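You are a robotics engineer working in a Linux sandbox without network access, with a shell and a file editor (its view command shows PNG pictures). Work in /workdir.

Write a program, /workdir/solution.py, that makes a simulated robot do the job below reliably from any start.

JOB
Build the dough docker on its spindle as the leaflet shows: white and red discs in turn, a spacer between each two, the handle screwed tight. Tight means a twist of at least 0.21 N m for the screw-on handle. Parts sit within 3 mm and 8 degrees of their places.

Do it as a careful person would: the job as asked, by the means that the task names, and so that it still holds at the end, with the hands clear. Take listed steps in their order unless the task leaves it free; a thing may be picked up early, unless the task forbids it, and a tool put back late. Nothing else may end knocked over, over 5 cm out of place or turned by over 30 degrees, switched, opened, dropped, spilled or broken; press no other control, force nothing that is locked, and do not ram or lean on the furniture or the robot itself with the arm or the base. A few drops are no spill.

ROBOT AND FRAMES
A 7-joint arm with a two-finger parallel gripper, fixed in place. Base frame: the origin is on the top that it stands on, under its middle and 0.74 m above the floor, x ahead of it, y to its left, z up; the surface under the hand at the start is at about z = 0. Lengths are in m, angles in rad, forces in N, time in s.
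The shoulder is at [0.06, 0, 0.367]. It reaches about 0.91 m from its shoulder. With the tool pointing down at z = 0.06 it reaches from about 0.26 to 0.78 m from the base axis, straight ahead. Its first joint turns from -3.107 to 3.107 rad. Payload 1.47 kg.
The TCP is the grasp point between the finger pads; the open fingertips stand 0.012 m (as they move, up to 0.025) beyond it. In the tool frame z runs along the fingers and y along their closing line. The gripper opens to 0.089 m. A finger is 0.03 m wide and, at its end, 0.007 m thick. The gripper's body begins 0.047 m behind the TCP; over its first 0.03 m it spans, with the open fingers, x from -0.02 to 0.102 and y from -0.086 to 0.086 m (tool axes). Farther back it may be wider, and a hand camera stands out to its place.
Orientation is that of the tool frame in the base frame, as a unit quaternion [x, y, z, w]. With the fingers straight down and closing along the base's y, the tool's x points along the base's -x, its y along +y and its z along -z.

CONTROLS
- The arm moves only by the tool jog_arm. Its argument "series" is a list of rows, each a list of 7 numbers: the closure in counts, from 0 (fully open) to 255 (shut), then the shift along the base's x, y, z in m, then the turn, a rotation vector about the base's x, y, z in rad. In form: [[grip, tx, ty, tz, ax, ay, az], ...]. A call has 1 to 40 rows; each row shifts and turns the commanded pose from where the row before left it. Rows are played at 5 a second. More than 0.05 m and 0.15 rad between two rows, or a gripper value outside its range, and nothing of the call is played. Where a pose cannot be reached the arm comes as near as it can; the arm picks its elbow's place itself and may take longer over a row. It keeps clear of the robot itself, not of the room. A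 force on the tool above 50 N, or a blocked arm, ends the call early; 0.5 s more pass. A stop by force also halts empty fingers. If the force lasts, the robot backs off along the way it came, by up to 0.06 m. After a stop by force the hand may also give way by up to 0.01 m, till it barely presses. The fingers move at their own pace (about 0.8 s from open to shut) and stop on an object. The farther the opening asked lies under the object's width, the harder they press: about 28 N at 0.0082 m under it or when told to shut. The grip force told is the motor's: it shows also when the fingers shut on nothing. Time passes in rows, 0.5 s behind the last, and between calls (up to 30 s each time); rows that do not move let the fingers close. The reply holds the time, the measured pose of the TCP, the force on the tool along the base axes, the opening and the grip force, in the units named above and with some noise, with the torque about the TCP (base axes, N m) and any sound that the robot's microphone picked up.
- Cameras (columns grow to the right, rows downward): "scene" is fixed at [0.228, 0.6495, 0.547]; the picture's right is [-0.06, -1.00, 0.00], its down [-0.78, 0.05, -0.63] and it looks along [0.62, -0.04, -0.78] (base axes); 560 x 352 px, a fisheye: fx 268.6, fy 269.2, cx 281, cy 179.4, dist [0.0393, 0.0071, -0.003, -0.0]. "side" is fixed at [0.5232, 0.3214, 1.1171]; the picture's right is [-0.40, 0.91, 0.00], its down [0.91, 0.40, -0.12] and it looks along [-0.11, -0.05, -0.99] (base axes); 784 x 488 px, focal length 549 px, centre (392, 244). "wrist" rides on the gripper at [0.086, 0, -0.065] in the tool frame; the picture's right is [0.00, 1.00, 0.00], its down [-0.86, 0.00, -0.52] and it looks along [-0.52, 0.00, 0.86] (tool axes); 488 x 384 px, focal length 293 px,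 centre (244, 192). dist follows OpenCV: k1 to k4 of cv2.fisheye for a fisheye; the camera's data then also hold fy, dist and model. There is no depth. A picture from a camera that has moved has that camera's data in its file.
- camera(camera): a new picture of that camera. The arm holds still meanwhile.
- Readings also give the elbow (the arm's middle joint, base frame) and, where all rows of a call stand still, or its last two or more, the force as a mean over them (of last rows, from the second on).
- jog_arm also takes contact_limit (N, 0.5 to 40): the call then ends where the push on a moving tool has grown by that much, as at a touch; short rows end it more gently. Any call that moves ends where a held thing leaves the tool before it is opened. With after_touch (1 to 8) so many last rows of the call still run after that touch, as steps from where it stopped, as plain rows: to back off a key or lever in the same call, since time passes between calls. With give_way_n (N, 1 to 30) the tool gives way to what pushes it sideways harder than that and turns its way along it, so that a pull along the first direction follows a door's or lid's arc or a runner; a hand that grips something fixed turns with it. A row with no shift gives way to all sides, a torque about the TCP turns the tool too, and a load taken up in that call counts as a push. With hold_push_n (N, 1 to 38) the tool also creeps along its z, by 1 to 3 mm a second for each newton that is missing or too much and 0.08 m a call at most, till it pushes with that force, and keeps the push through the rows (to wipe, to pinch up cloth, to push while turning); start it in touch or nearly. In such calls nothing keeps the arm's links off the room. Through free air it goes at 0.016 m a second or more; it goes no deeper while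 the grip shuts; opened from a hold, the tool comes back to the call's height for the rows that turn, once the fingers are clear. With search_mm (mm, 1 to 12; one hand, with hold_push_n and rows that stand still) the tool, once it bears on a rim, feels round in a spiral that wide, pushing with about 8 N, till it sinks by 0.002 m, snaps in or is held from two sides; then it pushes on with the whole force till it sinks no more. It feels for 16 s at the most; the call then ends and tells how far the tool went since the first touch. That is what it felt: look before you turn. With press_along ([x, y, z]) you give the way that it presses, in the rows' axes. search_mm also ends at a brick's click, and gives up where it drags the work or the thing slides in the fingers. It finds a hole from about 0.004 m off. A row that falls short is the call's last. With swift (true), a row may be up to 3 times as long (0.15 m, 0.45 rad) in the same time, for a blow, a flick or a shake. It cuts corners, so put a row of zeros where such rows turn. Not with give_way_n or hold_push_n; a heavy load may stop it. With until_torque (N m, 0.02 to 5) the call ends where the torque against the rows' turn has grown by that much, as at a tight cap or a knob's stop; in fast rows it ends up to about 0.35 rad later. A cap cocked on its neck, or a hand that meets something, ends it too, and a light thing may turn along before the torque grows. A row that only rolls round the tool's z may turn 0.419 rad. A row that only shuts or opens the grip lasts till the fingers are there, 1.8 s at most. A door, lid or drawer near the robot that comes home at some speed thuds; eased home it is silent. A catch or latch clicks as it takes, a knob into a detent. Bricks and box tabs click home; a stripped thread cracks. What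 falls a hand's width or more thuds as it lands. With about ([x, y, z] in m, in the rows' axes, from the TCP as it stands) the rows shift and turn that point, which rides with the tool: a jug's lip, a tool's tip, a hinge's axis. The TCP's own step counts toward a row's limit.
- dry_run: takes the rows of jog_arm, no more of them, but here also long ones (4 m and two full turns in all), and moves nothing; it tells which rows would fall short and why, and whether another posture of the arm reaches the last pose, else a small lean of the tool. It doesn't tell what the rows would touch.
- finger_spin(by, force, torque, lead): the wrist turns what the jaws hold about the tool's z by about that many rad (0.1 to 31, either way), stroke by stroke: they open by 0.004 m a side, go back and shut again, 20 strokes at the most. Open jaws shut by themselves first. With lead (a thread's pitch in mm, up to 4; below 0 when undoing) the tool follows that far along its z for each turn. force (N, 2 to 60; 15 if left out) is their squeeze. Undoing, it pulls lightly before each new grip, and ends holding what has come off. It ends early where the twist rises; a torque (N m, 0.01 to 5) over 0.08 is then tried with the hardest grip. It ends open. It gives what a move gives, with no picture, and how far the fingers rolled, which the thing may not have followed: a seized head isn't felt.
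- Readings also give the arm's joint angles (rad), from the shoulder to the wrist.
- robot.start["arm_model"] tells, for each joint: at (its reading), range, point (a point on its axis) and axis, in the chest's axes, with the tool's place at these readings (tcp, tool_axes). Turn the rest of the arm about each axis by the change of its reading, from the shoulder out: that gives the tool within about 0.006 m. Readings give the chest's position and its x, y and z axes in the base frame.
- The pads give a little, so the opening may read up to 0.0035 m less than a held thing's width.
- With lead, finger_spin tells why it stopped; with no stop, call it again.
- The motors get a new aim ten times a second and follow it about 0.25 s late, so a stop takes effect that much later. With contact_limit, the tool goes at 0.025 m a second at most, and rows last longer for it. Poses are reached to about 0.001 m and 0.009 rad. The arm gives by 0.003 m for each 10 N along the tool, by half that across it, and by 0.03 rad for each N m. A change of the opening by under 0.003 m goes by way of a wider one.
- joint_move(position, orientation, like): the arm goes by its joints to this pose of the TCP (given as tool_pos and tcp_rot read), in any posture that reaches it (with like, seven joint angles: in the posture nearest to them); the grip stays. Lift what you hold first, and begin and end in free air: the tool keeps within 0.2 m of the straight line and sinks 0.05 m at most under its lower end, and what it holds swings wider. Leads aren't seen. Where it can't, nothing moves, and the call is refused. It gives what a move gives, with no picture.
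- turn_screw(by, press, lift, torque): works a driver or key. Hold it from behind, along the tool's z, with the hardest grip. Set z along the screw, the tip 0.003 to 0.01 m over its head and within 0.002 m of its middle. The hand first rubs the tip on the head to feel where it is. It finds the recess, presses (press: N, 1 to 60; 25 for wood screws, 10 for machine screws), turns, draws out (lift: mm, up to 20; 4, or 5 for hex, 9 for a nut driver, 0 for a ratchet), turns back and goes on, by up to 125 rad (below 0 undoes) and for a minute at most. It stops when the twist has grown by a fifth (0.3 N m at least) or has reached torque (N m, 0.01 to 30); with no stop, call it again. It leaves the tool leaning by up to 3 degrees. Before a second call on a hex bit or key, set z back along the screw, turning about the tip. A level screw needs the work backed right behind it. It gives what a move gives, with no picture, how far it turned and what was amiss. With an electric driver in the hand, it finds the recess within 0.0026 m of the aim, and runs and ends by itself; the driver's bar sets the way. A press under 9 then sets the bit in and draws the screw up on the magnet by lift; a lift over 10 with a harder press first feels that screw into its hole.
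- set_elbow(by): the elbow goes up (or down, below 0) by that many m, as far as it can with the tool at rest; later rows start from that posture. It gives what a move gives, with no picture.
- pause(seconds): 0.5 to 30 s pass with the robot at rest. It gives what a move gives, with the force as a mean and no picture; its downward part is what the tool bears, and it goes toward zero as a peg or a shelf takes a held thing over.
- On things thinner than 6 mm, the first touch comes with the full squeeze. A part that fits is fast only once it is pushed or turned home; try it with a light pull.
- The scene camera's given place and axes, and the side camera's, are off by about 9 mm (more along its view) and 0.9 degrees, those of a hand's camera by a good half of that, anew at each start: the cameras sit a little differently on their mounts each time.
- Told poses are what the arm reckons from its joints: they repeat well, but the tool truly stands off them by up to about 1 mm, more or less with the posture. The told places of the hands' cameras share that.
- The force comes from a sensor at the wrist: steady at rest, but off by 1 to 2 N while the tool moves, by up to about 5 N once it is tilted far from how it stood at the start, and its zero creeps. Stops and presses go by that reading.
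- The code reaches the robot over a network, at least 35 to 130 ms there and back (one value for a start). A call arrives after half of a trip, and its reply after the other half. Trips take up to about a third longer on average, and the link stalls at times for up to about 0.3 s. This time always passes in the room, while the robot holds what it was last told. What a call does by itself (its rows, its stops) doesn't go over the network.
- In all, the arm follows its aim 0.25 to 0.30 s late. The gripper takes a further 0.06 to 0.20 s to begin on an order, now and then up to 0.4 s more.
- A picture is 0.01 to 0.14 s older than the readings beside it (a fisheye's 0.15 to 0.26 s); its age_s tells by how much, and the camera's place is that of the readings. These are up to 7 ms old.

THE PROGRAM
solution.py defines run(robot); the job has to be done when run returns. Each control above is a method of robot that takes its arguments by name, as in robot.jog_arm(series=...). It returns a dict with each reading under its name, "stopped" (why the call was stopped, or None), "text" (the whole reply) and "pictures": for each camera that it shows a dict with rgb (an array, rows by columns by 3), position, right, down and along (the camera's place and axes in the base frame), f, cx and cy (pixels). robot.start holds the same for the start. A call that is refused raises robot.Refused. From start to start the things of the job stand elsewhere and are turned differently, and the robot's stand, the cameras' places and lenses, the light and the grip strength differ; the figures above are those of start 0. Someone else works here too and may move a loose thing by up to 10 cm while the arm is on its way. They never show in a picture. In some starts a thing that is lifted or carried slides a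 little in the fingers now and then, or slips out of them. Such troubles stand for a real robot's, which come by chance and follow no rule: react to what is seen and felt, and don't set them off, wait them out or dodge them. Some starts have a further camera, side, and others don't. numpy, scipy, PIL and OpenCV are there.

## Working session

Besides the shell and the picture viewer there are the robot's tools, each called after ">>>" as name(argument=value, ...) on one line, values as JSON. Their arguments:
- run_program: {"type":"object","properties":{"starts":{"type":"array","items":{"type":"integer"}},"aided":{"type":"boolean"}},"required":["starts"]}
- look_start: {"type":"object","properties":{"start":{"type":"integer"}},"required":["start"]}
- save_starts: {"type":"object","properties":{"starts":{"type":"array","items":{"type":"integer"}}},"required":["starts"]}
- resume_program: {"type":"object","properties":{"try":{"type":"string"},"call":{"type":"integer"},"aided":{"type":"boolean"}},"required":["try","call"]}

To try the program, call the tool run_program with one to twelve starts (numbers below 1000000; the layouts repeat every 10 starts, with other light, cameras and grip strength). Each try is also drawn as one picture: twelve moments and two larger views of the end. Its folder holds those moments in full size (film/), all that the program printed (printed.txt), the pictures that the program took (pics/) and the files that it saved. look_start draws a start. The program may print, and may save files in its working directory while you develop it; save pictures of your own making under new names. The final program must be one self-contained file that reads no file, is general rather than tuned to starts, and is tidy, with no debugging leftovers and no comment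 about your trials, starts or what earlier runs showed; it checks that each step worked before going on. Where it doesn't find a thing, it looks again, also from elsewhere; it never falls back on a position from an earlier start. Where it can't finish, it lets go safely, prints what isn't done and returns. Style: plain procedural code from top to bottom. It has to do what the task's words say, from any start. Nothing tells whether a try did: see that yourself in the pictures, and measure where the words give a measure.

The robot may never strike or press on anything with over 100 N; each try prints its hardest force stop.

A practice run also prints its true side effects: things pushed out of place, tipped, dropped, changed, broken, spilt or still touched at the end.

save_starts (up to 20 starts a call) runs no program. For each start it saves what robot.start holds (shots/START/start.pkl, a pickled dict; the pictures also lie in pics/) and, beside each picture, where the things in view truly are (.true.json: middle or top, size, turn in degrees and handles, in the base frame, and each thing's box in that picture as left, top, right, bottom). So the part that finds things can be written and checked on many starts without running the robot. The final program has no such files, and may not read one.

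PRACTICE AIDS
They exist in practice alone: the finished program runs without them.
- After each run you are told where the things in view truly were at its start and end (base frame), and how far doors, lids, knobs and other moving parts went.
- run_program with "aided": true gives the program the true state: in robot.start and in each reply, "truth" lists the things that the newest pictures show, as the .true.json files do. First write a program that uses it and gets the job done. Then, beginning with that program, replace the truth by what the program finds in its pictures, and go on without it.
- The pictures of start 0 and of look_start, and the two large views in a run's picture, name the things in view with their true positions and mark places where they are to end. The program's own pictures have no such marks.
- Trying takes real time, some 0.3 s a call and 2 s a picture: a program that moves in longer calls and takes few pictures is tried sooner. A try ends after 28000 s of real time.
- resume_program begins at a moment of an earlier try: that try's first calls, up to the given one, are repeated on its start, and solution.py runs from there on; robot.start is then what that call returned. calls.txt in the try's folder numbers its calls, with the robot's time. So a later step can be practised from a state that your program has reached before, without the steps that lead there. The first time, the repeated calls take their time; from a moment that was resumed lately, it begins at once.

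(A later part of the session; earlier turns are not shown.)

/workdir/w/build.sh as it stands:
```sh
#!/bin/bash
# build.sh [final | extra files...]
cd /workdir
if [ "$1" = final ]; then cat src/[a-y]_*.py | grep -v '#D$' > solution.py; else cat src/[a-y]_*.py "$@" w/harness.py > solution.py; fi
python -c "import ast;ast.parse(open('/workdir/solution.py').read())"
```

```bash
cd /workdir && cat src/f_survey.py src/g_pick.py
```

```text
# ---------------------------------------------------------------- looking round

def look(w):
    """Takes a picture. It also tells the hand's place, so the readings are brought into line with it."""
    view = view_of(w.robot.camera(camera="wrist")["pictures"]["wrist"], w.reading["width"], w.mount)
    change = 0.2 * np.clip(view.tool[0] - w.pose[0], -0.001, 0.001)
    w.offset, w.pose, w.aim = w.offset + change, (w.pose[0] + change, w.pose[1]), (w.aim[0] + change, w.aim[1])
    if w.grey is not None:
        mark_colours(w, view)
    return view


def overlook(point, z=0.35):
    """A pose high over the table from which the camera looks at the point, straight down if it can."""
    r = np.clip(distance_out(point) - 0.04, 0.34, 0.66)
    lean = np.clip(np.arctan2(r + 0.04 - distance_out(point), z + 0.1) - 0.54, -0.8, -0.2)
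    return from_polar([r, azimuth(point), z, 0, 0, lean])


def look_from(w, pose):
    travel(w, pose)
    return look(w)


def find_spindle(w):
    """Looks for the holder, from where the hand is and then ever farther round. Returns the view that shows it."""
    az = azimuth(w.aim[0])
    turns = [0, 0, -0.5, 0.5, -1.0, 1.0, -1.5, 1.5, -2.0, 2.0]
    poses = [w.aim] + [from_polar([0.4, az + by, SAFE_HEIGHT, 0, 0, -0.55]) for by in turns[1:] if abs(az + by) < 1.7]
    for pose in poses:
        move(w, sweep([w.aim, pose]))
        view = look(w)
        found = spot_holder(view, w.spindle.stack_top if w.spindle else COLLAR_TOP)
        if found:
            w.spindle = max(found, key=lambda thing: thing.score * thing.share)
            w.spindle.pose = w.spindle.pose[0] * [1, 1, 0], about_z(yaw_of(w.spindle.pose[1]))
            return view
    raise Trouble("the spindle wasn't found")


def ring_of_lookouts(w, radius, phase=0.0):
    centre = w.spindle.pose[0]
    return [overlook(centre + radius * heading(azimuth(centre) + phase + i * np.pi / 3)) for i in range(6)]


def merge(things, sightings, within):
    """Adds the sightings to the list; each replaces what was known of the same thing. Returns their entries."""
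    entries = []
    for seen in sightings:
        same = [thing for thing in things if thing.kind == seen.kind and gap(thing, seen) < within]
        entries.append(min(same, key=lambda thing: gap(thing, seen)) if same else Record())
        vars(entries[-1]).update(vars(seen))
        if not same:
            things.append(entries[-1])
    return entries


def landmarks(kind, x, y, z, yaw):
    if kind != "spindle":
        return np.array([[x, y, z]])
    corners = 0.1 * heading(yaw + np.pi / 4 + np.arange(4) * np.pi / 2) + HOLDER_TOP * UP
    return np.vstack([corners, [COLLAR_TOP * UP] * 2, [SHAFT_TOP * UP] * 2]) + [x, y, z]


def calibrate(w, views):
    """Finds how the camera really sits on the hand, so that all views agree on where the spindle and the discs are."""
    things, sightings = [], []
    for view in views:
        seen = spot_discs(view, 0.0) + spot_holder(view, COLLAR_TOP)
        for thing, entry in zip(seen, merge(things, seen, 0.028)):
            yaw = wrap(yaw_of(thing.pose[1]) - yaw_of(w.spindle.pose[1]), np.pi / 2) + yaw_of(w.spindle.pose[1])
            level = thing.pose[1] @ about_z(-yaw_of(thing.pose[1]))
            pixels = project(view, thing.pose[0] + landmarks(thing.kind, 0, 0, 0, yaw) @ level.T)
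            sightings.append((view, [entry is other for other in things].index(True), pixels))
    first = np.array([[*thing.pose[0][:2], HEIGHT.get(thing.kind, 0) / 2, yaw_of(w.spindle.pose[1])]
                      for thing in things])

    def misfit(unknowns):
        mount, places = unknowns[:6], unknowns[6:].reshape(-1, 4)
        for view in views:
            place_camera(view, mount)
        errors = [(project(view, landmarks(things[i].kind, *places[i])) - pixels).ravel() / 0.5
                  for view, i, pixels in sightings]
        priors = [mount / np.repeat([0.01, 0.02], 3), ((places - first) / [1, 1, 0.0002, 1]).ravel()]
        return np.concatenate(errors + priors)

    unknowns = np.r_[w.mount, first.ravel()]
    for tolerance in (10.0, 1.5):
        unknowns = least_squares(misfit, unknowns, loss="cauchy", f_scale=tolerance, x_scale=0.001, max_nfev=25).x
    w.mount = unknowns[:6]
    left = misfit(unknowns)  #D
    dbg("mount", w.mount * 1000, "sightings", len(sightings), "misfit", np.percentile(abs(left), [50, 90]) * 0.5)  #D
    for view in views:
        place_camera(view, w.mount)
    for thing, (x, y, z, yaw) in zip(things, unknowns[6:].reshape(-1, 4)):
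        if thing.kind == "spindle":
            w.spindle.pose = np.array([x, y, z]), about_z(yaw)


def map_cells(w, z):
    x, y = np.meshgrid(*[corner + MAP_CELL * np.arange(int(1.6 / MAP_CELL)) for corner in w.map_corner])
    return np.dstack([x, y, 0 * x + z])


def map_table(w, views):
    """Maps how far each spot lies inside the table that was seen bare, or covered only by the holder and the parts."""
    w.map_corner = w.spindle.pose[0][:2] - 0.8
    ground = map_cells(w, 0.0)
    bare = np.max([sample(cv2.erode(view.table, None), project(view, ground)) for view in views], 0) > 0.9
    covered = room_at(w, ground) < 0.02
    open_ground = cv2.morphologyEx((bare | covered).astype(np.uint8), cv2.MORPH_CLOSE, np.ones((5, 5)))
    w.table_map = cv2.distanceTransform(open_ground, cv2.DIST_L2, 5) * MAP_CELL


def strays(w, views):
    """Spots where the views agree on a patch on the table that nothing known explains: a part on its edge, say."""
    cells, votes = map_cells(w, 0.012), 0
    taken = (room_at(w, cells) < 0.004) | (w.table_map < 0.01)
    for view in views:
        bare = sample(view.table, project(view, cells)) > 0.8
        patches = cv2.connectedComponents(np.uint8(~bare))[1]
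        votes += (~bare & ~np.isin(patches, patches[taken])) - 0.3 * bare
    return [cells[at] for at in peaks(cv2.GaussianBlur(votes, (0, 0), 1), 1.0, 3)]


def take_stock(w, view, floor=0.0):
    """Enters the parts that the view shows in the list of loose parts, and returns them."""
    return merge(w.parts, spot_parts(w, view, floor), 0.02)


def survey(w):
    """Finds the spindle, calibrates the camera, and maps the leaflet, the table and the loose parts."""
    views = [find_spindle(w)]
    centre = w.spindle.pose[0]
    poses = [(centre + 0.33 * UP, hand_axes(azimuth(centre) + twist, 0.2)) for twist in (-1.8, 1.8)]
    for pose in poses + ring_of_lookouts(w, 0.23):
        move(w, sweep([w.aim, pose]))
        views.append(look(w))
    for _ in range(2):
        calibrate(w, views)
    learn_colours(w, views)
    for view in views:
        mark_colours(w, view)
    w.leaflet = find_leaflet(w, views)
    for view in views:
        take_stock(w, view)
    map_table(w, views)
    dbg("spindle", w.spindle.pose[0], np.degrees(yaw_of(w.spindle.pose[1])), "leaflet", w.leaflet)  #D
    dbg("parts", [(part.kind[:3], part.pose[0][:2].round(3).tolist()) for part in w.parts])  #D


# ---------------------------------------------------------------- picking up and putting down

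def compose(a, b):
    return a[0] + a[1] @ b[0], a[1] @ b[1]


def inverse(pose):
    return -pose[0] @ pose[1], pose[1].T


def near(a, b, distance, angle):
    return np.linalg.norm(a[0] - b[0]) < distance and np.linalg.norm(turn_vector(a[1] @ b[1].T)) < angle


def forget(w, part):
    w.parts = [other for other in w.parts if other is not part]


def known(w, kind):
    return [part for part in w.parts if NAME[part.kind] == NAME[kind]]


def drag_clear(w, part):
    """Slides a part that can't be gripped where it lies toward open table, under the shut fingertips."""
    way = way_out(w, part)
    touch = touching_pose(w, part, way)
    forget(w, part)
    if touch is None:
        return
    w.grip = counts(0)
    travel(w, backed_off(touch, STANDOFF))
    if near(w.pose, backed_off(touch, STANDOFF), 0.01, 0.1):
        move(w, [touch, (touch[0] - 0.03 * UP, touch[1])], contact_limit=3)
        dbg("  DRAG", part.kind, part.pose[0], way, "touch", (w.pose[0] - touch[0]) * 1000, w.reading["stopped"])  #D
        if w.pose[0][2] < touch[0][2] + 0.035:
            shift(w, way, step=0.005, hold_push_n=5)
            note(w, w.reading)
            dbg("  dragged", (w.pose[0] - touch[0]) * 1000, w.reading["ft_force"], w.reading["stopped"])  #D
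        move(w, [backed_off(w.aim, STANDOFF)], step=0.02)


def search(w, kind, last_seen):
    """Looks from ever more places until a part of that kind shows. Failing that, it stirs what it can't make out."""
    poses = [overlook(last_seen, 0.28)] if last_seen is not None else []
    for phase in (0.5, 0.0, 0.25, 0.75):
        views = []
        for pose in poses + ring_of_lookouts(w, 0.2, phase) + ring_of_lookouts(w, 0.3, phase - 0.5):
            if not known(w, kind):
                views.append(look_from(w, pose))
                for floor in (0.0, HOLDER_TOP):
                    take_stock(w, views[-1], floor)
        if known(w, kind):
            return
        dbg("  STRAYS", strays(w, views))  #D
        for spot in strays(w, views):
            drag_clear(w, Record(kind=kind, pose=(spot, np.eye(3))))
    raise Trouble(f"no {NAME[kind]} was found")


def holding(w):
    """Whether the part is still in the fingers. If it has shifted between them, the grip no longer counts as firm."""
    if w.held and w.reading["stopped"]:
        note(w, w.robot.pause(seconds=0.7), 0.0)
    if w.held and w.reading["width"] < 0.008:
        dbg("  LOST", w.held.kind, w.pose[0])  #D
        w.held = None
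    if w.held and abs(w.reading["width"] - GRIP_WIDTH[w.held.kind]) > 0.003:
        w.held.firm = False
    return w.held is not None


def release(w):
    set_fingers(w, max(w.reading["width"], GRIP_WIDTH[w.held.kind]) + 0.013)
    w.held = None


def squeeze(w, kind):
    """Grips with full force, but shuts no farther on nothing, as the fingertips would then run into the table."""
    width = set_fingers(w, GRIP_WIDTH[kind] - 0.009)
    if width > GRIP_WIDTH[kind] - 0.005:
        w.grip = counts(0)
    return width


def close_on(w, grip):
    """Goes down round the part, grips and lifts it. Returns whether the fingers closed on it."""
    part = grip.part
    move(w, [backed_off(grip.pose, STANDOFF - 0.01)])
    move(w, [grip.pose], contact_limit=5)
    dbg("  at grip: off", (w.pose[0] - grip.pose[0]) * 1000, w.reading["ft_force"])  #D
    if near(w.pose, grip.pose, 0.003, 0.05):
        p, axes = compose(inverse((w.pose[0], grip.pose[1])), part.pose)
        width = squeeze(w, part.kind)
        dbg("  closed", w.reading["width"], w.reading["ft_force"])  #D
        if abs(width - GRIP_WIDTH[part.kind]) < 0.005:
            firm = abs(grip.tilt) <= FIRM_TILT[part.kind]
            w.held = Record(kind=part.kind, pose=(p * [1, 0, 1], axes), width=width, firm=firm)
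            if uprights(part, grip.yaw, grip.tilt):
                w.held.kind, w.held.pose = "handle", (w.held.pose[0], axes @ TOPPLE)
            forget(w, part)
            move(w, [(w.aim[0] + 0.004 * UP, w.aim[1]), grip.standoff], step=0.02)
            return True
        set_fingers(w, opening_for(part.kind))
    move(w, [grip.standoff])
    return False


def still_there(w, part):
    """Looks at the part from close by and updates its pose. Returns whether it shows."""
    view = look(w)
    if any(seen is part for seen in take_stock(w, view, HOLDER_TOP * on_holder(w, part))):
        return True
    found = fit(view, part, ON_TABLE)
    dbg("  REFIT %.2f" % found.score)  #D
    part.pose = found.pose
    return found.score > 0.36


def pick(w, kind):
    """Finds a part of that kind, looks at it from close by and picks it up."""
    last_seen, misses = None, 0
    for _ in range(15):
        if abs(w.reading["joint angles"][2]) > 0.25:
            take_plain_posture(w)
        search(w, kind, last_seen)
        w.grip = counts(opening_for(kind))
        planned = plan_grip(w, known(w, kind))
        part = planned.part if planned else known(w, kind)[0]
        last_seen = part.pose[0]
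        if planned is None or planned.room < 0.001 or misses == 2:
            drag_clear(w, part)
            misses = 0
            continue
        dbg("pick", kind, part.pose[0], "twist %.2f tilt %.2f room %.3f cost %.2f" % (to_polar(planned.pose)[3], planned.tilt, planned.room, planned.cost))  #D
        travel(w, planned.standoff)
        if not still_there(w, part):
            dbg("  GONE")  #D
            forget(w, part)
            misses = 0
            continue
        yaw = min(grip_yaws(part, planned.tilt), key=lambda yaw: abs(wrap(yaw - planned.yaw)))
        grip = rate_grip(w, part, yaw, planned.tilt)
        if grip and grip.room > min(0.005, planned.room - 0.003) and near(grip.standoff, w.aim, 0.015, 0.15):
            if close_on(w, grip):
                return
            misses += 1
    raise Trouble(f"a {NAME[kind]} couldn't be picked up")


def hand_for(w, foot, yaw, z):
    """The hand's pose that has the held part level, turned to `yaw`, with its underside z above the point `foot`."""
    return compose((foot + (z + HEIGHT[w.held.kind] / 2) * UP, about_z(yaw)), inverse(w.held.pose))


def easy_to_upright(w, spot, yaw):
    """Whether the handle could be stood up if it lay on that spot, turned to `yaw`."""
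    lying = Record(kind="toppled", pose=(spot + HEIGHT["toppled"] / 2 * UP, about_z(yaw)))
    grip = rate_grip(w, lying, yaw, UPRIGHT_TILT)
    return grip and grip.cost < UPRIGHT_TILT + 0.5 and playable(w, route(w, grip.standoff) + [grip.pose])


def resting_place(w):
    """The hand's poses over and on a nearby bare spot where the held part can be gripped anew, and better."""
    kind = w.held.kind
    spots = np.array([from_polar([r, az, 0, 0, 0, 0])[0] for r in np.arange(0.32, 0.66, 0.02)
                      for az in azimuth(w.spindle.pose[0]) + np.arange(-1.2, 1.2, 0.04)])
    room = np.minimum(table_margin(w, spots) + 0.02, np.minimum(room_at(w, spots), room_at(w, spots + 0.06 * UP)))
    cramped = np.maximum(RADIUS[kind] + 0.045 - room, 0)
    costs = np.linalg.norm(spots - w.aim[0] * [1, 1, 0], axis=1) + 15 * cramped
    twist = 0 if kind == "toppled" else to_polar(w.aim)[3] - yaw_of(w.held.pose[1].T)
    for spot in spots[np.argsort(costs)[:200]]:
        for yaw in twist + azimuth(spot) + np.array([0, 0.5, -0.5, 1, -1, 1.6, -1.6, 2.2, -2.2]):
            poses = [hand_for(w, spot, yaw, z) for z in (0.06, -0.002)]
            if not all(in_reach(pose, 0.01) for pose in poses) or clearance(w, poses, opening_for(kind))[0] < 0.01:
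                continue
            if kind != "toppled" or easy_to_upright(w, spot, yaw):
                return poses
    raise Trouble(f"there is no room to put the {NAME[kind]} down")


def set_aside(w):
    above, down = resting_place(w)
    dbg("  set aside at", down[0])  #D
    travel(w, above)
    if holding(w):
        move(w, [down], contact_limit=3)
    if holding(w):
        p, axes = compose(down, w.held.pose)
        w.parts.append(Record(kind=w.held.kind, pose=(np.r_[p[:2], HEIGHT[w.held.kind] / 2], axes)))
        release(w)
        shift(w, 0.07 * UP, step=0.025)
```

```bash
cd /workdir && cat src/h_mount.py src/y_run.py w/harness.py w/drops.py; ls runs
```

```text
# ---------------------------------------------------------------- putting parts on the spindle

def measure_held(w, view):
    """Checks in the picture where the part sits in the fingers, and finds it anew if it has slid."""
    held, frame = w.held, view.tool[1]
    p, axes = compose(view.tool, held.pose)
    long, ring = held.kind == "handle", held.kind == "spacer"
    spread = [0.0007 if long else 0.0002, 0.0005, 0.00005, 0.002, 0.002, 0.01]
    found = best_fit(view, [Record(kind=held.kind, pose=(p + aside * frame[:, 0], axes))
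                            for aside in ((-0.001, 0, 0.001) if long else (0,))], spread, (3, 2, 1.5), frame)
    keep("held_%d" % len(LOG), held)  #D
    def report(label, found):  #D
        pose = compose(inverse(view.tool), found.pose)  #D
        dbg(label, (pose[0] - held.pose[0]) * 1000, np.degrees(turn_vector(pose[1] @ held.pose[1].T)).round(1), "score %.2f share %.2f" % (found.score, found.share))  #D
    report("  held", found)  #D
    leans = (0,) if long else (0, -0.17, 0.17)
    guesses = [Record(kind=held.kind, pose=(p + along * frame[:, 2], turn(frame @ [roll, pitch, 0]) @ axes))
               for along in (0, -0.003, 0.003) for pitch in leans for roll in ((0,) if ring else leans)]
    spread = {"handle": [0.0003, 0.0005, 0.003, 0.002, 0.003, 0.01],
              "spacer": [0.0005, 0.0005, 0.003, 0.002, 0.05, 0.01],
              "white": [0.0005, 0.0005, 0.003, 0.05, 0.05, 0.03],
              "red": [0.0005, 0.0005, 0.003, 0.05, 0.05, 0.03]}[held.kind]
    slid = best_fit(view, guesses, spread, (5, 4, 3, 2, 1.5), frame)
    report("  wide", slid)  #D
    if slid.score > found.score + (0.15 if near(slid.pose, (p, axes), 0.002 if long else 0.0015, 0.05) else 0.03):
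        found = slid
    held.pose = compose(inverse(view.tool), found.pose)
    held.firm &= found.score > (0.35 if long else 0.5)


def measure_spindle(w, view, least):
    """The spindle's pose as this picture shows it, or None if it isn't where it stood."""
    found = fit(view, w.spindle, [0.003, 0.003, 0.0001, 0.005, 0.005, 0.03])
    dbg("  spindle", (found.pose[0] + found.pose[1][:, 2] * SHAFT_TOP - w.spindle.pose[0] - SHAFT_TOP * UP) * 1000, np.degrees(turn_vector(found.pose[1] @ w.spindle.pose[1].T)).round(2), "score %.2f share %.2f" % (found.score, found.share))  #D
    if found.score < least:
        return None
    return found.pose[0] + SHAFT_TOP * (found.pose[1][:, 2] - UP), about_z(yaw_of(found.pose[1]))


def threading_yaw(w):
    """A turn of the part that fits the shaft, suits the wrist, and shows the camera bare table behind the part."""
    count = 4 if w.held.kind in PIN_PHASE else 16
    costs = {}
    for yaw in yaw_of(w.spindle.pose[1]) + np.arange(count) * 2 * np.pi / count:
        poses = [hand_for(w, w.spindle.pose[0], yaw, z) for z in (HOVER, 0.16)]
        eye, part = compose(poses[0], (CAMERA_PLACE, CAMERA_AXES))[0], compose(poses[0], w.held.pose)[0]
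        behind = part + (part - eye) * part[2] / (eye[2] - part[2])
        backdrop = min(table_margin(w, behind[None])[0], room_at(w, behind), 0.06)
        costs[yaw] = 0.01 * abs(to_polar(poses[0])[3]) - backdrop + 9 * (not all(map(in_reach, poses)))
    return min(costs, key=costs.get)


def line_up(w):
    """Brings the part just over the spindle, measuring both in one picture. Returns the axis and a yaw, or None."""
    for least in (0.42, 0.3, 0.25):
        yaw = threading_yaw(w)
        travel(w, hand_for(w, w.spindle.pose[0], yaw, HOVER))
        if not holding(w):
            return None
        view = look(w)
        measure_held(w, view)
        pose = measure_spindle(w, view, least)
        if pose is None:
            find_spindle(w)
        if not (holding(w) and w.held.firm):
            return None
        if pose is not None:
            yaw += wrap(yaw_of(pose[1]) - yaw_of(w.spindle.pose[1]))
            move(w, [hand_for(w, pose[0], yaw, STUD_TOP + 0.01)])
            return (pose[0], yaw) if holding(w) else None
    return None


def underside(w, axis):
    return compose(w.pose, w.held.pose)[0][2] - HEIGHT[w.held.kind] / 2 - axis[2]


def lower(w, axis, yaw, z, force, step=0.048):
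    """Lowers the part along the axis until it bears on something. Returns whether it came within 3 mm of height z."""
    move(w, [hand_for(w, axis, yaw, z)], step, contact_limit=force)
    dbg("  down z %.4f of %.4f" % (underside(w, axis), z), "off", (w.pose[0] - hand_for(w, axis, yaw, z)[0])[:2] * 1000, w.reading["ft_force"], w.reading["width"])  #D
    return holding(w) and underside(w, axis) < z + 0.003


def rise(w, z):
    if w.aim[0][2] < z:
        shift(w, (z - w.aim[0][2]) * UP)


def palm_limit(w):
    """How low the part's underside can be guided before the tip of the spindle nears the gripper's body."""
    p, axes = w.held.pose
    return STUD_TOP + 0.005 - (p[2] + PALM) / max(abs(axes[2, 2]), 0.8) - HEIGHT[w.held.kind] / 2


def thread(w):
    """Eases the held part over the shoulder of the shaft, feeling round if it catches, and lets it down."""
    for _ in range(3):
        lined_up = holding(w) and line_up(w)
        if not lined_up:
            return
        axis, yaw = lined_up
        for nudge in ([0, 0, 0], [-1, 0, 0], [1, 0, 0], [0, 1, 0], [0, -1, 0]):
            aimed = axis + about_z(yaw_of(w.aim[1])) @ nudge * 0.001
            if not lower(w, aimed, yaw, SHAFT_TOP + 0.003, 4):
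                break
            if lower(w, aimed, yaw, SHAFT_TOP - 0.008, 2.5, step=0.001):
                lower(w, aimed, yaw, max(palm_limit(w), w.spindle.stack_top + 0.001), 4)
                if w.held:
                    release(w)
            if not w.held:
                break
        rise(w, 0.28)


def on_stack(w, kind):
    """Whether a part of that kind is seen lying on top of the stack, from here or from another side."""
    p, axes = w.spindle.pose
    expected = Record(kind=kind, pose=(p + (w.spindle.stack_top + HEIGHT[kind] / 2) * UP, axes), threaded=True)
    if w.reading["width"] < 0.03:
        set_fingers(w, 0.06)
    for twist in (None, 1.0, -1.0):
        if twist:
            move(w, sweep([w.aim, (p + 0.29 * UP, hand_axes(azimuth(p) + twist))]))
        found = fit(look(w), expected, [0.001, 0.001, 0.002, 0.01, 0.01, 0.03])
        keep("top_%d" % len(LOG), expected)  #D
        dbg("  stack", (found.pose[0] - expected.pose[0]) * 1000, "score %.2f share %.2f" % (found.score, found.share))  #D
        if found.score > 0.45 and abs(found.pose[0][2] - expected.pose[0][2]) < 0.005:
            return True
    return False


def take_back(w, kind):
    """Feels for a part that may hang on the shoulder of the shaft, and picks it off."""
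    p, width = w.spindle.pose[0], GRIP_WIDTH[kind]
    set_fingers(w, width + 0.028)
    move(w, [(p + (SHAFT_TOP + fingertip(width)) * UP, hand_axes(yaw_of(w.aim[1])))], contact_limit=4)
    if squeeze(w, kind) > width - 0.005:
        hanging = p + (SHAFT_TOP + HEIGHT[kind] / 2) * UP, np.eye(3)
        w.held = Record(kind=kind, pose=compose(inverse(w.pose), hanging), width=width, firm=False)
    dbg("  TAKE BACK", w.reading["width"])  #D
    if not w.held:
        set_fingers(w, opening_for(kind))
    shift(w, 0.055 * UP, step=0.01)


def handle_gap(w, axis):
    """How far the handle stands above the stack, felt by touching its top with the shut fingers."""
    top = axis + (w.spindle.stack_top + HEIGHT["handle"] + fingertip(0)) * UP
    rise(w, top[2] + 0.025)
    set_fingers(w, 0)
    move(w, [(top - 0.008 * UP, hand_axes(yaw_of(w.aim[1])))], contact_limit=3)
    gap_left = w.pose[0][2] - top[2]
    rise(w, SAFE_HEIGHT)
    dbg("  gap", gap_left)  #D
    return gap_left


def set_on_stud(w):
    """Lowers the held handle over the stud, feeling for its hole if need be. Returns the spindle's axis, or None."""
    for _ in range(3):
        lined_up = holding(w) and line_up(w)
        if not lined_up:
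            break
        axis, yaw = lined_up
        lower(w, axis, yaw, w.spindle.stack_top, 4)
        if holding(w) and underside(w, axis) > STUD_TOP - 0.004:
            w.held.pose = w.held.pose[0] + [0, 0, underside(w, axis) - STUD_TOP], w.held.pose[1]
            note(w, w.robot.jog_arm(series=[[w.grip, 0, 0, 0, 0, 0, 0]] * 2, hold_push_n=5, search_mm=4))
            dbg("  searched z %.4f" % underside(w, axis), (w.pose[0] - axis)[:2] * 1000)  #D
        if holding(w) and underside(w, axis) < STUD_TOP - 0.004:
            return axis
        rise(w, 0.32)
    return None


def spin(w, axis, way, torque):
    """Centres the hand over the spindle and turns the handle by some strokes: down (1) or up (-1)."""
    move(w, [(np.r_[axis[:2], w.aim[0][2]], hand_axes(yaw_of(w.aim[1])))])
    note(w, w.robot.finger_spin(by=31 * way, force=20, torque=torque, lead=THREAD_PITCH * way))
    w.grip = counts(w.reading["width"])
    dbg("  spun off", (w.pose[0] - axis) * 1000, w.pose[1][:, 2])  #D
    return w.reading["stopped"] or ""


def unscrew(w, axis, gap_left):
    """Takes the handle off again; it stands `gap_left` above the stack."""
    height = w.spindle.stack_top + gap_left + HEIGHT["handle"] / 2 + HANDLE_GRIP
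    set_fingers(w, 0.055)
    move(w, [(axis + height * UP, hand_axes(yaw_of(w.aim[1])))], contact_limit=4)
    for _ in range(6):
        spin(w, axis, -1, 3 * TIGHT)
        if w.reading["width"] < GRIP_WIDTH["handle"] + 0.003:
            w.held = Record(kind="handle", pose=(HANDLE_GRIP * UP, hand_axes(0)), width=set_fingers(w, 0), firm=False)
            if shift(w, 0.03 * UP, contact_limit=6) or not holding(w):
                return
            release(w)
    raise Trouble("the handle neither seats nor comes off")


def screw_on(w):
    """Sets the held handle on the stud and screws it down. Returns whether it ended tight and seated."""
    axis = set_on_stud(w)
    if axis is None:
        return False
    w.held = None
    tight = any("torque asked" in spin(w, axis, 1, TIGHT) for _ in range(6))
    gap_left = handle_gap(w, axis)
    if tight and abs(gap_left) < 0.003:
        return True
    if gap_left > -0.003:
        unscrew(w, axis, gap_left)
    return False


def stack_up(w):
    """Threads the held part on the spindle. Returns whether it is then seen in its place."""
    kind = w.held.kind
    thread(w)
    if holding(w) or np.linalg.norm((w.pose[0] - w.spindle.pose[0])[:2]) > 0.06:
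        return False
    if on_stack(w, kind):
        w.spindle.stack_top += HEIGHT[kind]
        return True
    take_back(w, kind)
    return False


def add_part(w, kind):
    """Picks up a part of that kind and puts it in its place, trying anew until it is seen or felt to be there."""
    for _ in range(30 if kind == "handle" else 10):
        keep("w_%d" % len(LOG), {k: v for k, v in vars(w).items() if k not in ("robot", "reading")})  #D
        pick(w, kind)
        if holding(w) and w.held.firm and (screw_on(w) if kind == "handle" else stack_up(w)):
            return
        if holding(w):
            set_aside(w)
    raise Trouble(f"a {NAME[kind]} couldn't be put on the spindle")


# ---------------------------------------------------------------- the job

def let_go(w):
    """Puts down what is held, on a bare spot or else where the hand is, and takes the hand up."""
    try:
        if holding(w):
            set_aside(w)
    except Trouble:
        shift(w, -w.aim[0][2] * UP, contact_limit=3)
        release(w)
    move(w, sweep([w.aim, raised(w.aim, SAFE_HEIGHT)]))


def run(robot):
    w = Record(robot=robot, aim=(np.zeros(3), np.eye(3)), grip=0, held=None, offset=np.zeros(3), mount=np.zeros(6),
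               grey=None, spindle=None, leaflet=None, parts=[])
    note(w, robot.start)
    to_do = ORDER + ["handle"]
    try:
        take_plain_posture(w)
        survey(w)
        keep("state", {k: v for k, v in vars(w).items() if k != "robot"})  #D
        while to_do:
            add_part(w, to_do[0])
            to_do.pop(0)
        print("Done: all discs and spacers are on the spindle and the handle is tight.")
    except (Trouble, robot.Refused) as trouble:
        let_go(w)
        print(f"Not done: {trouble}. Still to go on: {', '.join(NAME[kind] for kind in to_do)}.")


# ---- development harness
import pickle, time
np.set_printoptions(precision=4, suppress=True, linewidth=200)
LOG = []
def dbg(*a):
    with open('dbg.txt', 'a') as f: print(f'[{len(LOG)}]', *a, file=f)
KEPT = {}
def keep(name, obj): KEPT[name] = pickle.loads(pickle.dumps(obj))
class Spy:
    def __init__(s, r): s.r = r; s.start = r.start; s.Refused = r.Refused
    def __getattr__(s, name):
        def call(**k):
            rep = getattr(s.r, name)(**k)
            LOG.append((name, k, rep))
            if rep.get('stopped') or 'out of reach' in rep['text'] or 'sound' in rep['text'].lower() or name in ('finger_spin',): dbg('   !', name, rep.get('tool_pos'), rep.get('width'), rep.get('ft_force'), [l[:110] for l in rep['text'].split('\n') if not l.startswith('joints allow') and l.split(':')[0] not in ('clock','tool_pos','tcp_rot','ft_force','ft_torque','width','grasp_force','joint angles','elbow','chest position','chest axes','mean force')])
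            return rep
        return call
job = run
def run(robot):
    t0 = time.time()
    try: job(Spy(robot))
    finally:
        pickle.dump(LOG, open('log.pkl', 'wb')); pickle.dump(KEPT, open('kept.pkl', 'wb')); print('calls', len(LOG), 'real s', round(time.time() - t0), 'clock', [r['clock'] for _, _, r in LOG if 'clock' in r][-1])


# ---- development: drops parts on purpose
_travel = travel
DROP = Record(rng=None, n=0, chance=0.42)
def travel(w, goal):
    if DROP.rng is None:
        DROP.rng = np.random.default_rng(int(abs(w.mount[0]) * 1e9) + 1)
    if w.held and w.reading["width"] > 0.008 and DROP.rng.random() < DROP.chance:
        rows = rows_through(w.aim, route(w, goal), w.grip, 0.048)
        k = int(DROP.rng.integers(0, max(len(rows) - 2, 1)))
        opened = counts(w.held.width + 0.014)
        rows = (rows[:k] + [[opened] + r[1:] for r in rows[k:k + 3]])[-40:]
        note(w, w.robot.jog_arm(series=rows))
        set_fingers(w, 0)
        DROP.n += 1
        dbg("  DROPPED", DROP.n, w.held.kind, w.pose[0])
        w.reading["stopped"] = "the held thing left the tool"
    else:
        _travel(w, goal)
002_start6
003_start6
004_start6
005_start6
006_start6
007_start9
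008_start0
008_start1
008_start16
008_start2
008_start3
008_start4
008_start5
008_start7
008_start8
008_start9
009_start1
009_start9
010_start6
011_start1
011_start5
011_start7
011_start9
012_start7
013_start10
013_start11
013_start12
013_start14
013_start15
013_start19
014_start14
015_start13
015_start17
015_start18
015_start20
015_start25
015_start26
016_start13
017_start13
018_start106
018_start31
018_start42
018_start54
018_start67
018_start79
018_start80
018_start95
019_start1088
019_start1199
019_start200
019_start311
019_start422
019_start533
019_start644
019_start755
019_start866
019_start977
020_start10898
020_start11909
020_start12347
020_start13575
020_start2010
020_start3121
020_start4232
020_start5343
020_start6454
020_start7565
020_start8676
020_start9787
021_start11909
022_start11909
023_start11909
024_start11909
024_start20001
024_start20003
024_start20005
024_start20006
024_start20007
025_start20007
026_start20003
```

```bash
cd /workdir && python w/resume.py 026_start20003; tail -30 runs/026_start20003/dbg.txt; head -5 runs/026_start20003/calls.txt; wc -l runs/026_start20003/calls.txt; grep -n "" runs/026_start20003/calls.txt | sed -n '80,90p'
```

```text
[('w_0', 0.1545), ('w_32', 0.1665), ('w_50', 0.1665), ('w_68', 0.1765), ('w_84', 0.1885)]
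[63]   down z 0.2109 of 0.2112 off [-0.0833 -0.1775] [0.1, -0.3, 0.6] 0.0312
[64]   down z 0.2001 of 0.2002 off [-0.1833 -0.5775] [-0.2, -0.1, 0.5] 0.0312
[65]   down z 0.1675 of 0.1675 off [0.0167 0.2225] [0.2, -0.8, 0.9] 0.0312
[68]   stack [ 0.4508  0.2329 -0.026 ] score 0.65 share 1.00
[69] pick white [ 0.3637 -0.3952  0.006 ] twist 0.35 tilt 0.00 room 0.018 cost 0.01
[73]   at grip: off [-0.1958  0.0287 -0.2825] [0.1, -0.3, 0.9]
[74]   closed 0.0564 [-0.2, -0.1, 1.3]
[75]   route [[0.33, -0.4, 0.11], [0.33, -0.4, 0.28]] room 0.028
[77]   held [-0.1011  0.0115 -0.0079] [-0.  -0.   0.1] score 0.64 share 0.96
[77]   wide [-0.0481  0.0043 -0.0759] [ 0.  -0.2  0.1] score 0.65 share 0.96
[77]   spindle [ 0.0405 -0.1399 -0.0118] [-0.11  0.1   0.04] score 0.61 share 0.96
[79]   down z 0.2112 of 0.2112 off [-0.1325 -0.0062] [-0.2, -0.1, 0.4] 0.0564
[80]   down z 0.2003 of 0.2002 off [-0.1325 -0.3062] [0.1, -0.2, 0.6] 0.0564
[81]   down z 0.1774 of 0.1775 off [-0.1325  0.1938] [-0.1, -0.3, 0.4] 0.0564
[84]   stack [ 0.2699 -0.0595 -0.3935] score 0.80 share 1.00
[108]   STRAYS [array([ 0.2777, -0.7916,  0.008 ])]
[133]   STRAYS [array([ 0.2777, -0.7916,  0.008 ])]
[157]   STRAYS [array([ 0.2777, -0.7916,  0.008 ])]
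[181]   STRAYS [array([ 0.2777, -0.7916,  0.008 ])]
[205]   STRAYS [array([ 0.2777, -0.7916,  0.008 ])]
[229]   STRAYS [array([ 0.2777, -0.7916,  0.008 ])]
[253]   STRAYS [array([ 0.2777, -0.7916,  0.008 ])]
[277]   STRAYS [array([ 0.2777, -0.7866,  0.008 ])]
[302]   STRAYS [array([ 0.2777, -0.7916,  0.008 ])]
[326]   STRAYS [array([ 0.2777, -0.7916,  0.008 ])]
[350]   STRAYS [array([ 0.2777, -0.7916,  0.008 ])]
[374]   STRAYS [array([ 0.2777, -0.7916,  0.008 ])]
[398]   STRAYS [array([ 0.2777, -0.7916,  0.008 ])]
[422]   STRAYS [array([ 0.2777, -0.7916,  0.008 ])]
[446]   STRAYS [array([ 0.2777, -0.7916,  0.008 ])]
1 2.8 s joint_move
2 3.8 s jog_arm
3 3.8 s camera
4 7.8 s jog_arm
5 7.8 s camera
761 runs/026_start20003/calls.txt
80:80 151.6 s jog_arm
81:81 151.7 s camera
82:82 153.3 s jog_arm
83:83 153.3 s camera
84:84 157.1 s jog_arm
85:85 157.2 s camera
86:86 158.4 s jog_arm
87:87 161.5 s jog_arm
88:88 163.2 s jog_arm
89:89 164.8 s jog_arm
90:90 166.8 s jog_arm
```

```bash
cd /workdir && sed -n '394,402p' runs/026_start20003/calls.txt; python w/resume.py 026_start20003 w_84 "count = 1"; w/build.sh w/r.py; python w/lint.py
```

```text
394 693.0 s jog_arm
395 694.7 s jog_arm
396 696.0 s jog_arm
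397 697.2 s jog_arm
398 697.3 s camera
399 700.5 s jog_arm
400 700.5 s camera
401 703.3 s jog_arm
402 703.4 s camera
1571 lines; over 120: 9 max 32670
612 202 dbg("  TOPPLED", found[-1].pose[0], round(np.degrees(yaw_of(found[-1].
1203 159 dbg("pick", kind, part.pose[0], "twist %.2f tilt %.2f room %.3f cost %
1276 169 dbg(label, (pose[0] - held.pose[0]) * 1000, np.degrees(turn_vector(pos
1296 244 dbg("  spindle", (found.pose[0] + found.pose[1][:, 2] * SHAFT_TOP - w.
1343 167 dbg("  down z %.4f of %.4f" % (underside(w, axis), z), "off", (w.pose[
1535 32670 w = Record(robot=robot, **pickle.loads(zlib.decompress(base64.b64decod
1562 456 if rep.get('stopped') or 'out of reach' in rep['text'] or 'sound' in r
1570 213 pickle.dump(LOG, open('log.pkl', 'wb')); pickle.dump(KEPT, open('kept.
```

>>> resume_program(try="026_start20003", call=398, aided=false)

```text
start 20003: the program ran to its end; ended at 781 s after 51 calls; force stops 0; side effects: none; picture: runs/027_start20003/film.png
truly, at the start (base frame, m): pin disc middle [0.407, -0.392, 0.006], turned 145.0 degrees; spacer ring middle [0.283, -0.246, 0.005], turned 159.0 degrees; pin disc middle [0.331, -0.5, 0.006], turned 135.0 degrees; spacer ring middle [0.211, -0.148, 0.005], turned 108.0 degrees; pin disc middle [0.353, -0.601, 0.006], turned -179.0 degrees; spacer ring middle [0.138, -0.199, 0.005], turned 153.0 degrees; pin disc middle [0.491, -0.441, 0.006], turned -155.0 degrees; spacer ring middle [0.133, -0.295, 0.005], turned 133.0 degrees; pin disc middle [0.535, -0.562, 0.006], turned -101.0 degrees; spacer ring middle [0.032, -0.313, 0.005], turned 171.0 degrees; pin disc middle [0.446, -0.654, 0.006], turned -90.0 degrees; screw-on handle middle [-0.064, -0.295, 0.039], turned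 103.0 degrees; docker spindle middle [0.212, -0.396, 0.12], turned 135.0 degrees; leaflet middle [0.119, -0.624, 0.133], turned 143.0 degrees; granite holder middle [0.212, -0.396, 0.028], turned 135.0 degrees
truly, at the end (base frame, m): pin disc middle [0.212, -0.396, 0.182], turned -135.0 degrees; pin disc middle [0.293, -0.521, 0.006], turned -145.0 degrees; pin disc middle [0.212, -0.396, 0.095], turned 43.0 degrees; pin disc middle [0.212, -0.396, 0.16], turned -45.0 degrees; pin disc middle [0.212, -0.396, 0.139], turned -136.0 degrees; spacer ring middle [0.212, -0.397, 0.193], turned -116.0 degrees; pin disc middle [0.212, -0.396, 0.117], turned 135.0 degrees; screw-on handle middle [-0.064, -0.295, 0.039], turned 103.0 degrees; docker spindle middle [0.212, -0.396, 0.12], turned 135.0 degrees; granite holder middle [0.212, -0.396, 0.028], turned 135.0 degrees; leaflet middle [0.119, -0.624, 0.133], turned 143.0 degrees
Done
calls 51 real s 133 clock 780.5
```

```bash
cd /workdir && cat runs/027_start20003/dbg.txt | cut -c1-220
```

```text
[24]   STRAYS [array([ 0.1027, -0.3616,  0.012 ])]
[27]    ! jog_arm [0.1003, -0.3576, 0.058] 0.0 [-0.5, -0.5, 2.3] ['stopped in row 2: the force on the tool changed by as much as was asked; the commanded pose now lies on the ro']
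[27]   DRAG spacer [ 0.1027 -0.3616  0.012 ] [-0.0424  0.0424  0.    ] touch [ 2.8118 -3.1327 13.6505] stopped in row 2: the force on the tool changed by as much as was asked; the commanded pose now lies on the row's lin
[28]   dragged [-40.3882  39.4673  11.6505] [0.0, -0.4, 0.8] None
[36] pick spacer [ 0.0876 -0.3479  0.005 ] twist 0.52 tilt 0.00 room 0.020 cost 0.01
[40]   at grip: off [-0.0924  0.2002  0.1718] [0.1, -0.2, 0.7]
[41]   closed 0.0317 [0.0, -0.2, 0.8]
[42]   route [[0.09, -0.35, 0.26]] room 0.024
[44]   held [-0.2037  0.0165 -0.0222] [ 0. -0.  0.] score 0.86 share 0.85
[44]   wide [-0.0487  0.0161 -0.2107] [ 0.  -0.2  0. ] score 0.88 share 0.84
[44]   spindle [-0.0289 -0.2897 -0.0052] [ 0.07  0.11 -0.04] score 0.71 share 0.94
[46]   down z 0.2110 of 0.2112 off [-0.2468 -0.0444] [0.2, -0.3, 0.7] 0.0317
[47]   down z 0.2001 of 0.2002 off [0.1532 0.1556] [-0.1, -0.3, 0.8] 0.0317
[48]   down z 0.1899 of 0.1895 off [ 0.1532 -0.1444] [0.0, -0.3, 0.5] 0.0317
[51]   stack [ 0.003  -0.4807 -0.3793] score 0.72 share 1.00
```

View /workdir/runs/027_start20003/film.png

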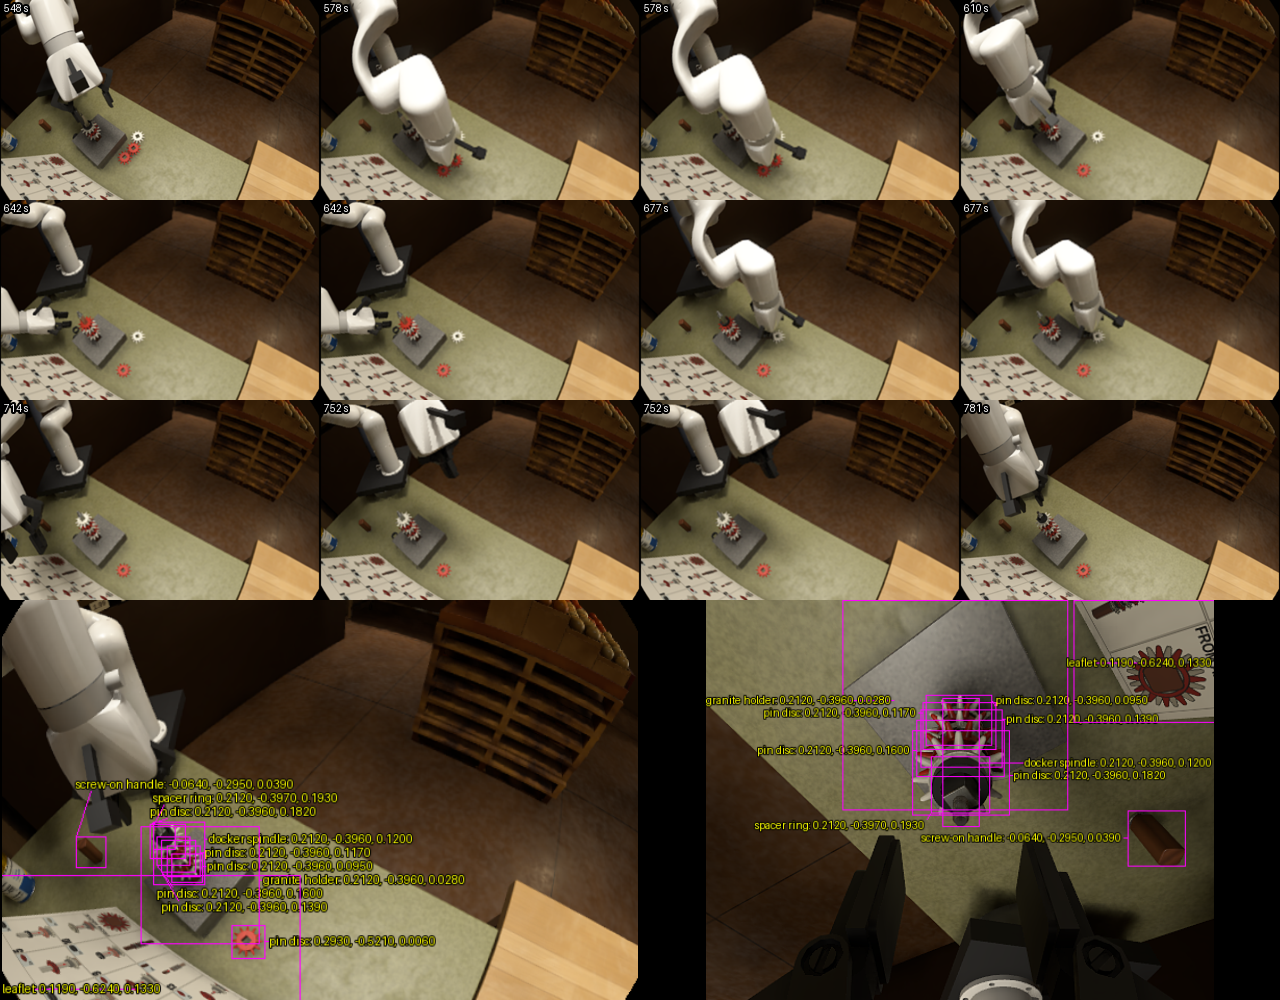

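```bash
cd /workdir && w/build.sh w/drops.py
```

```text
(no output)
```

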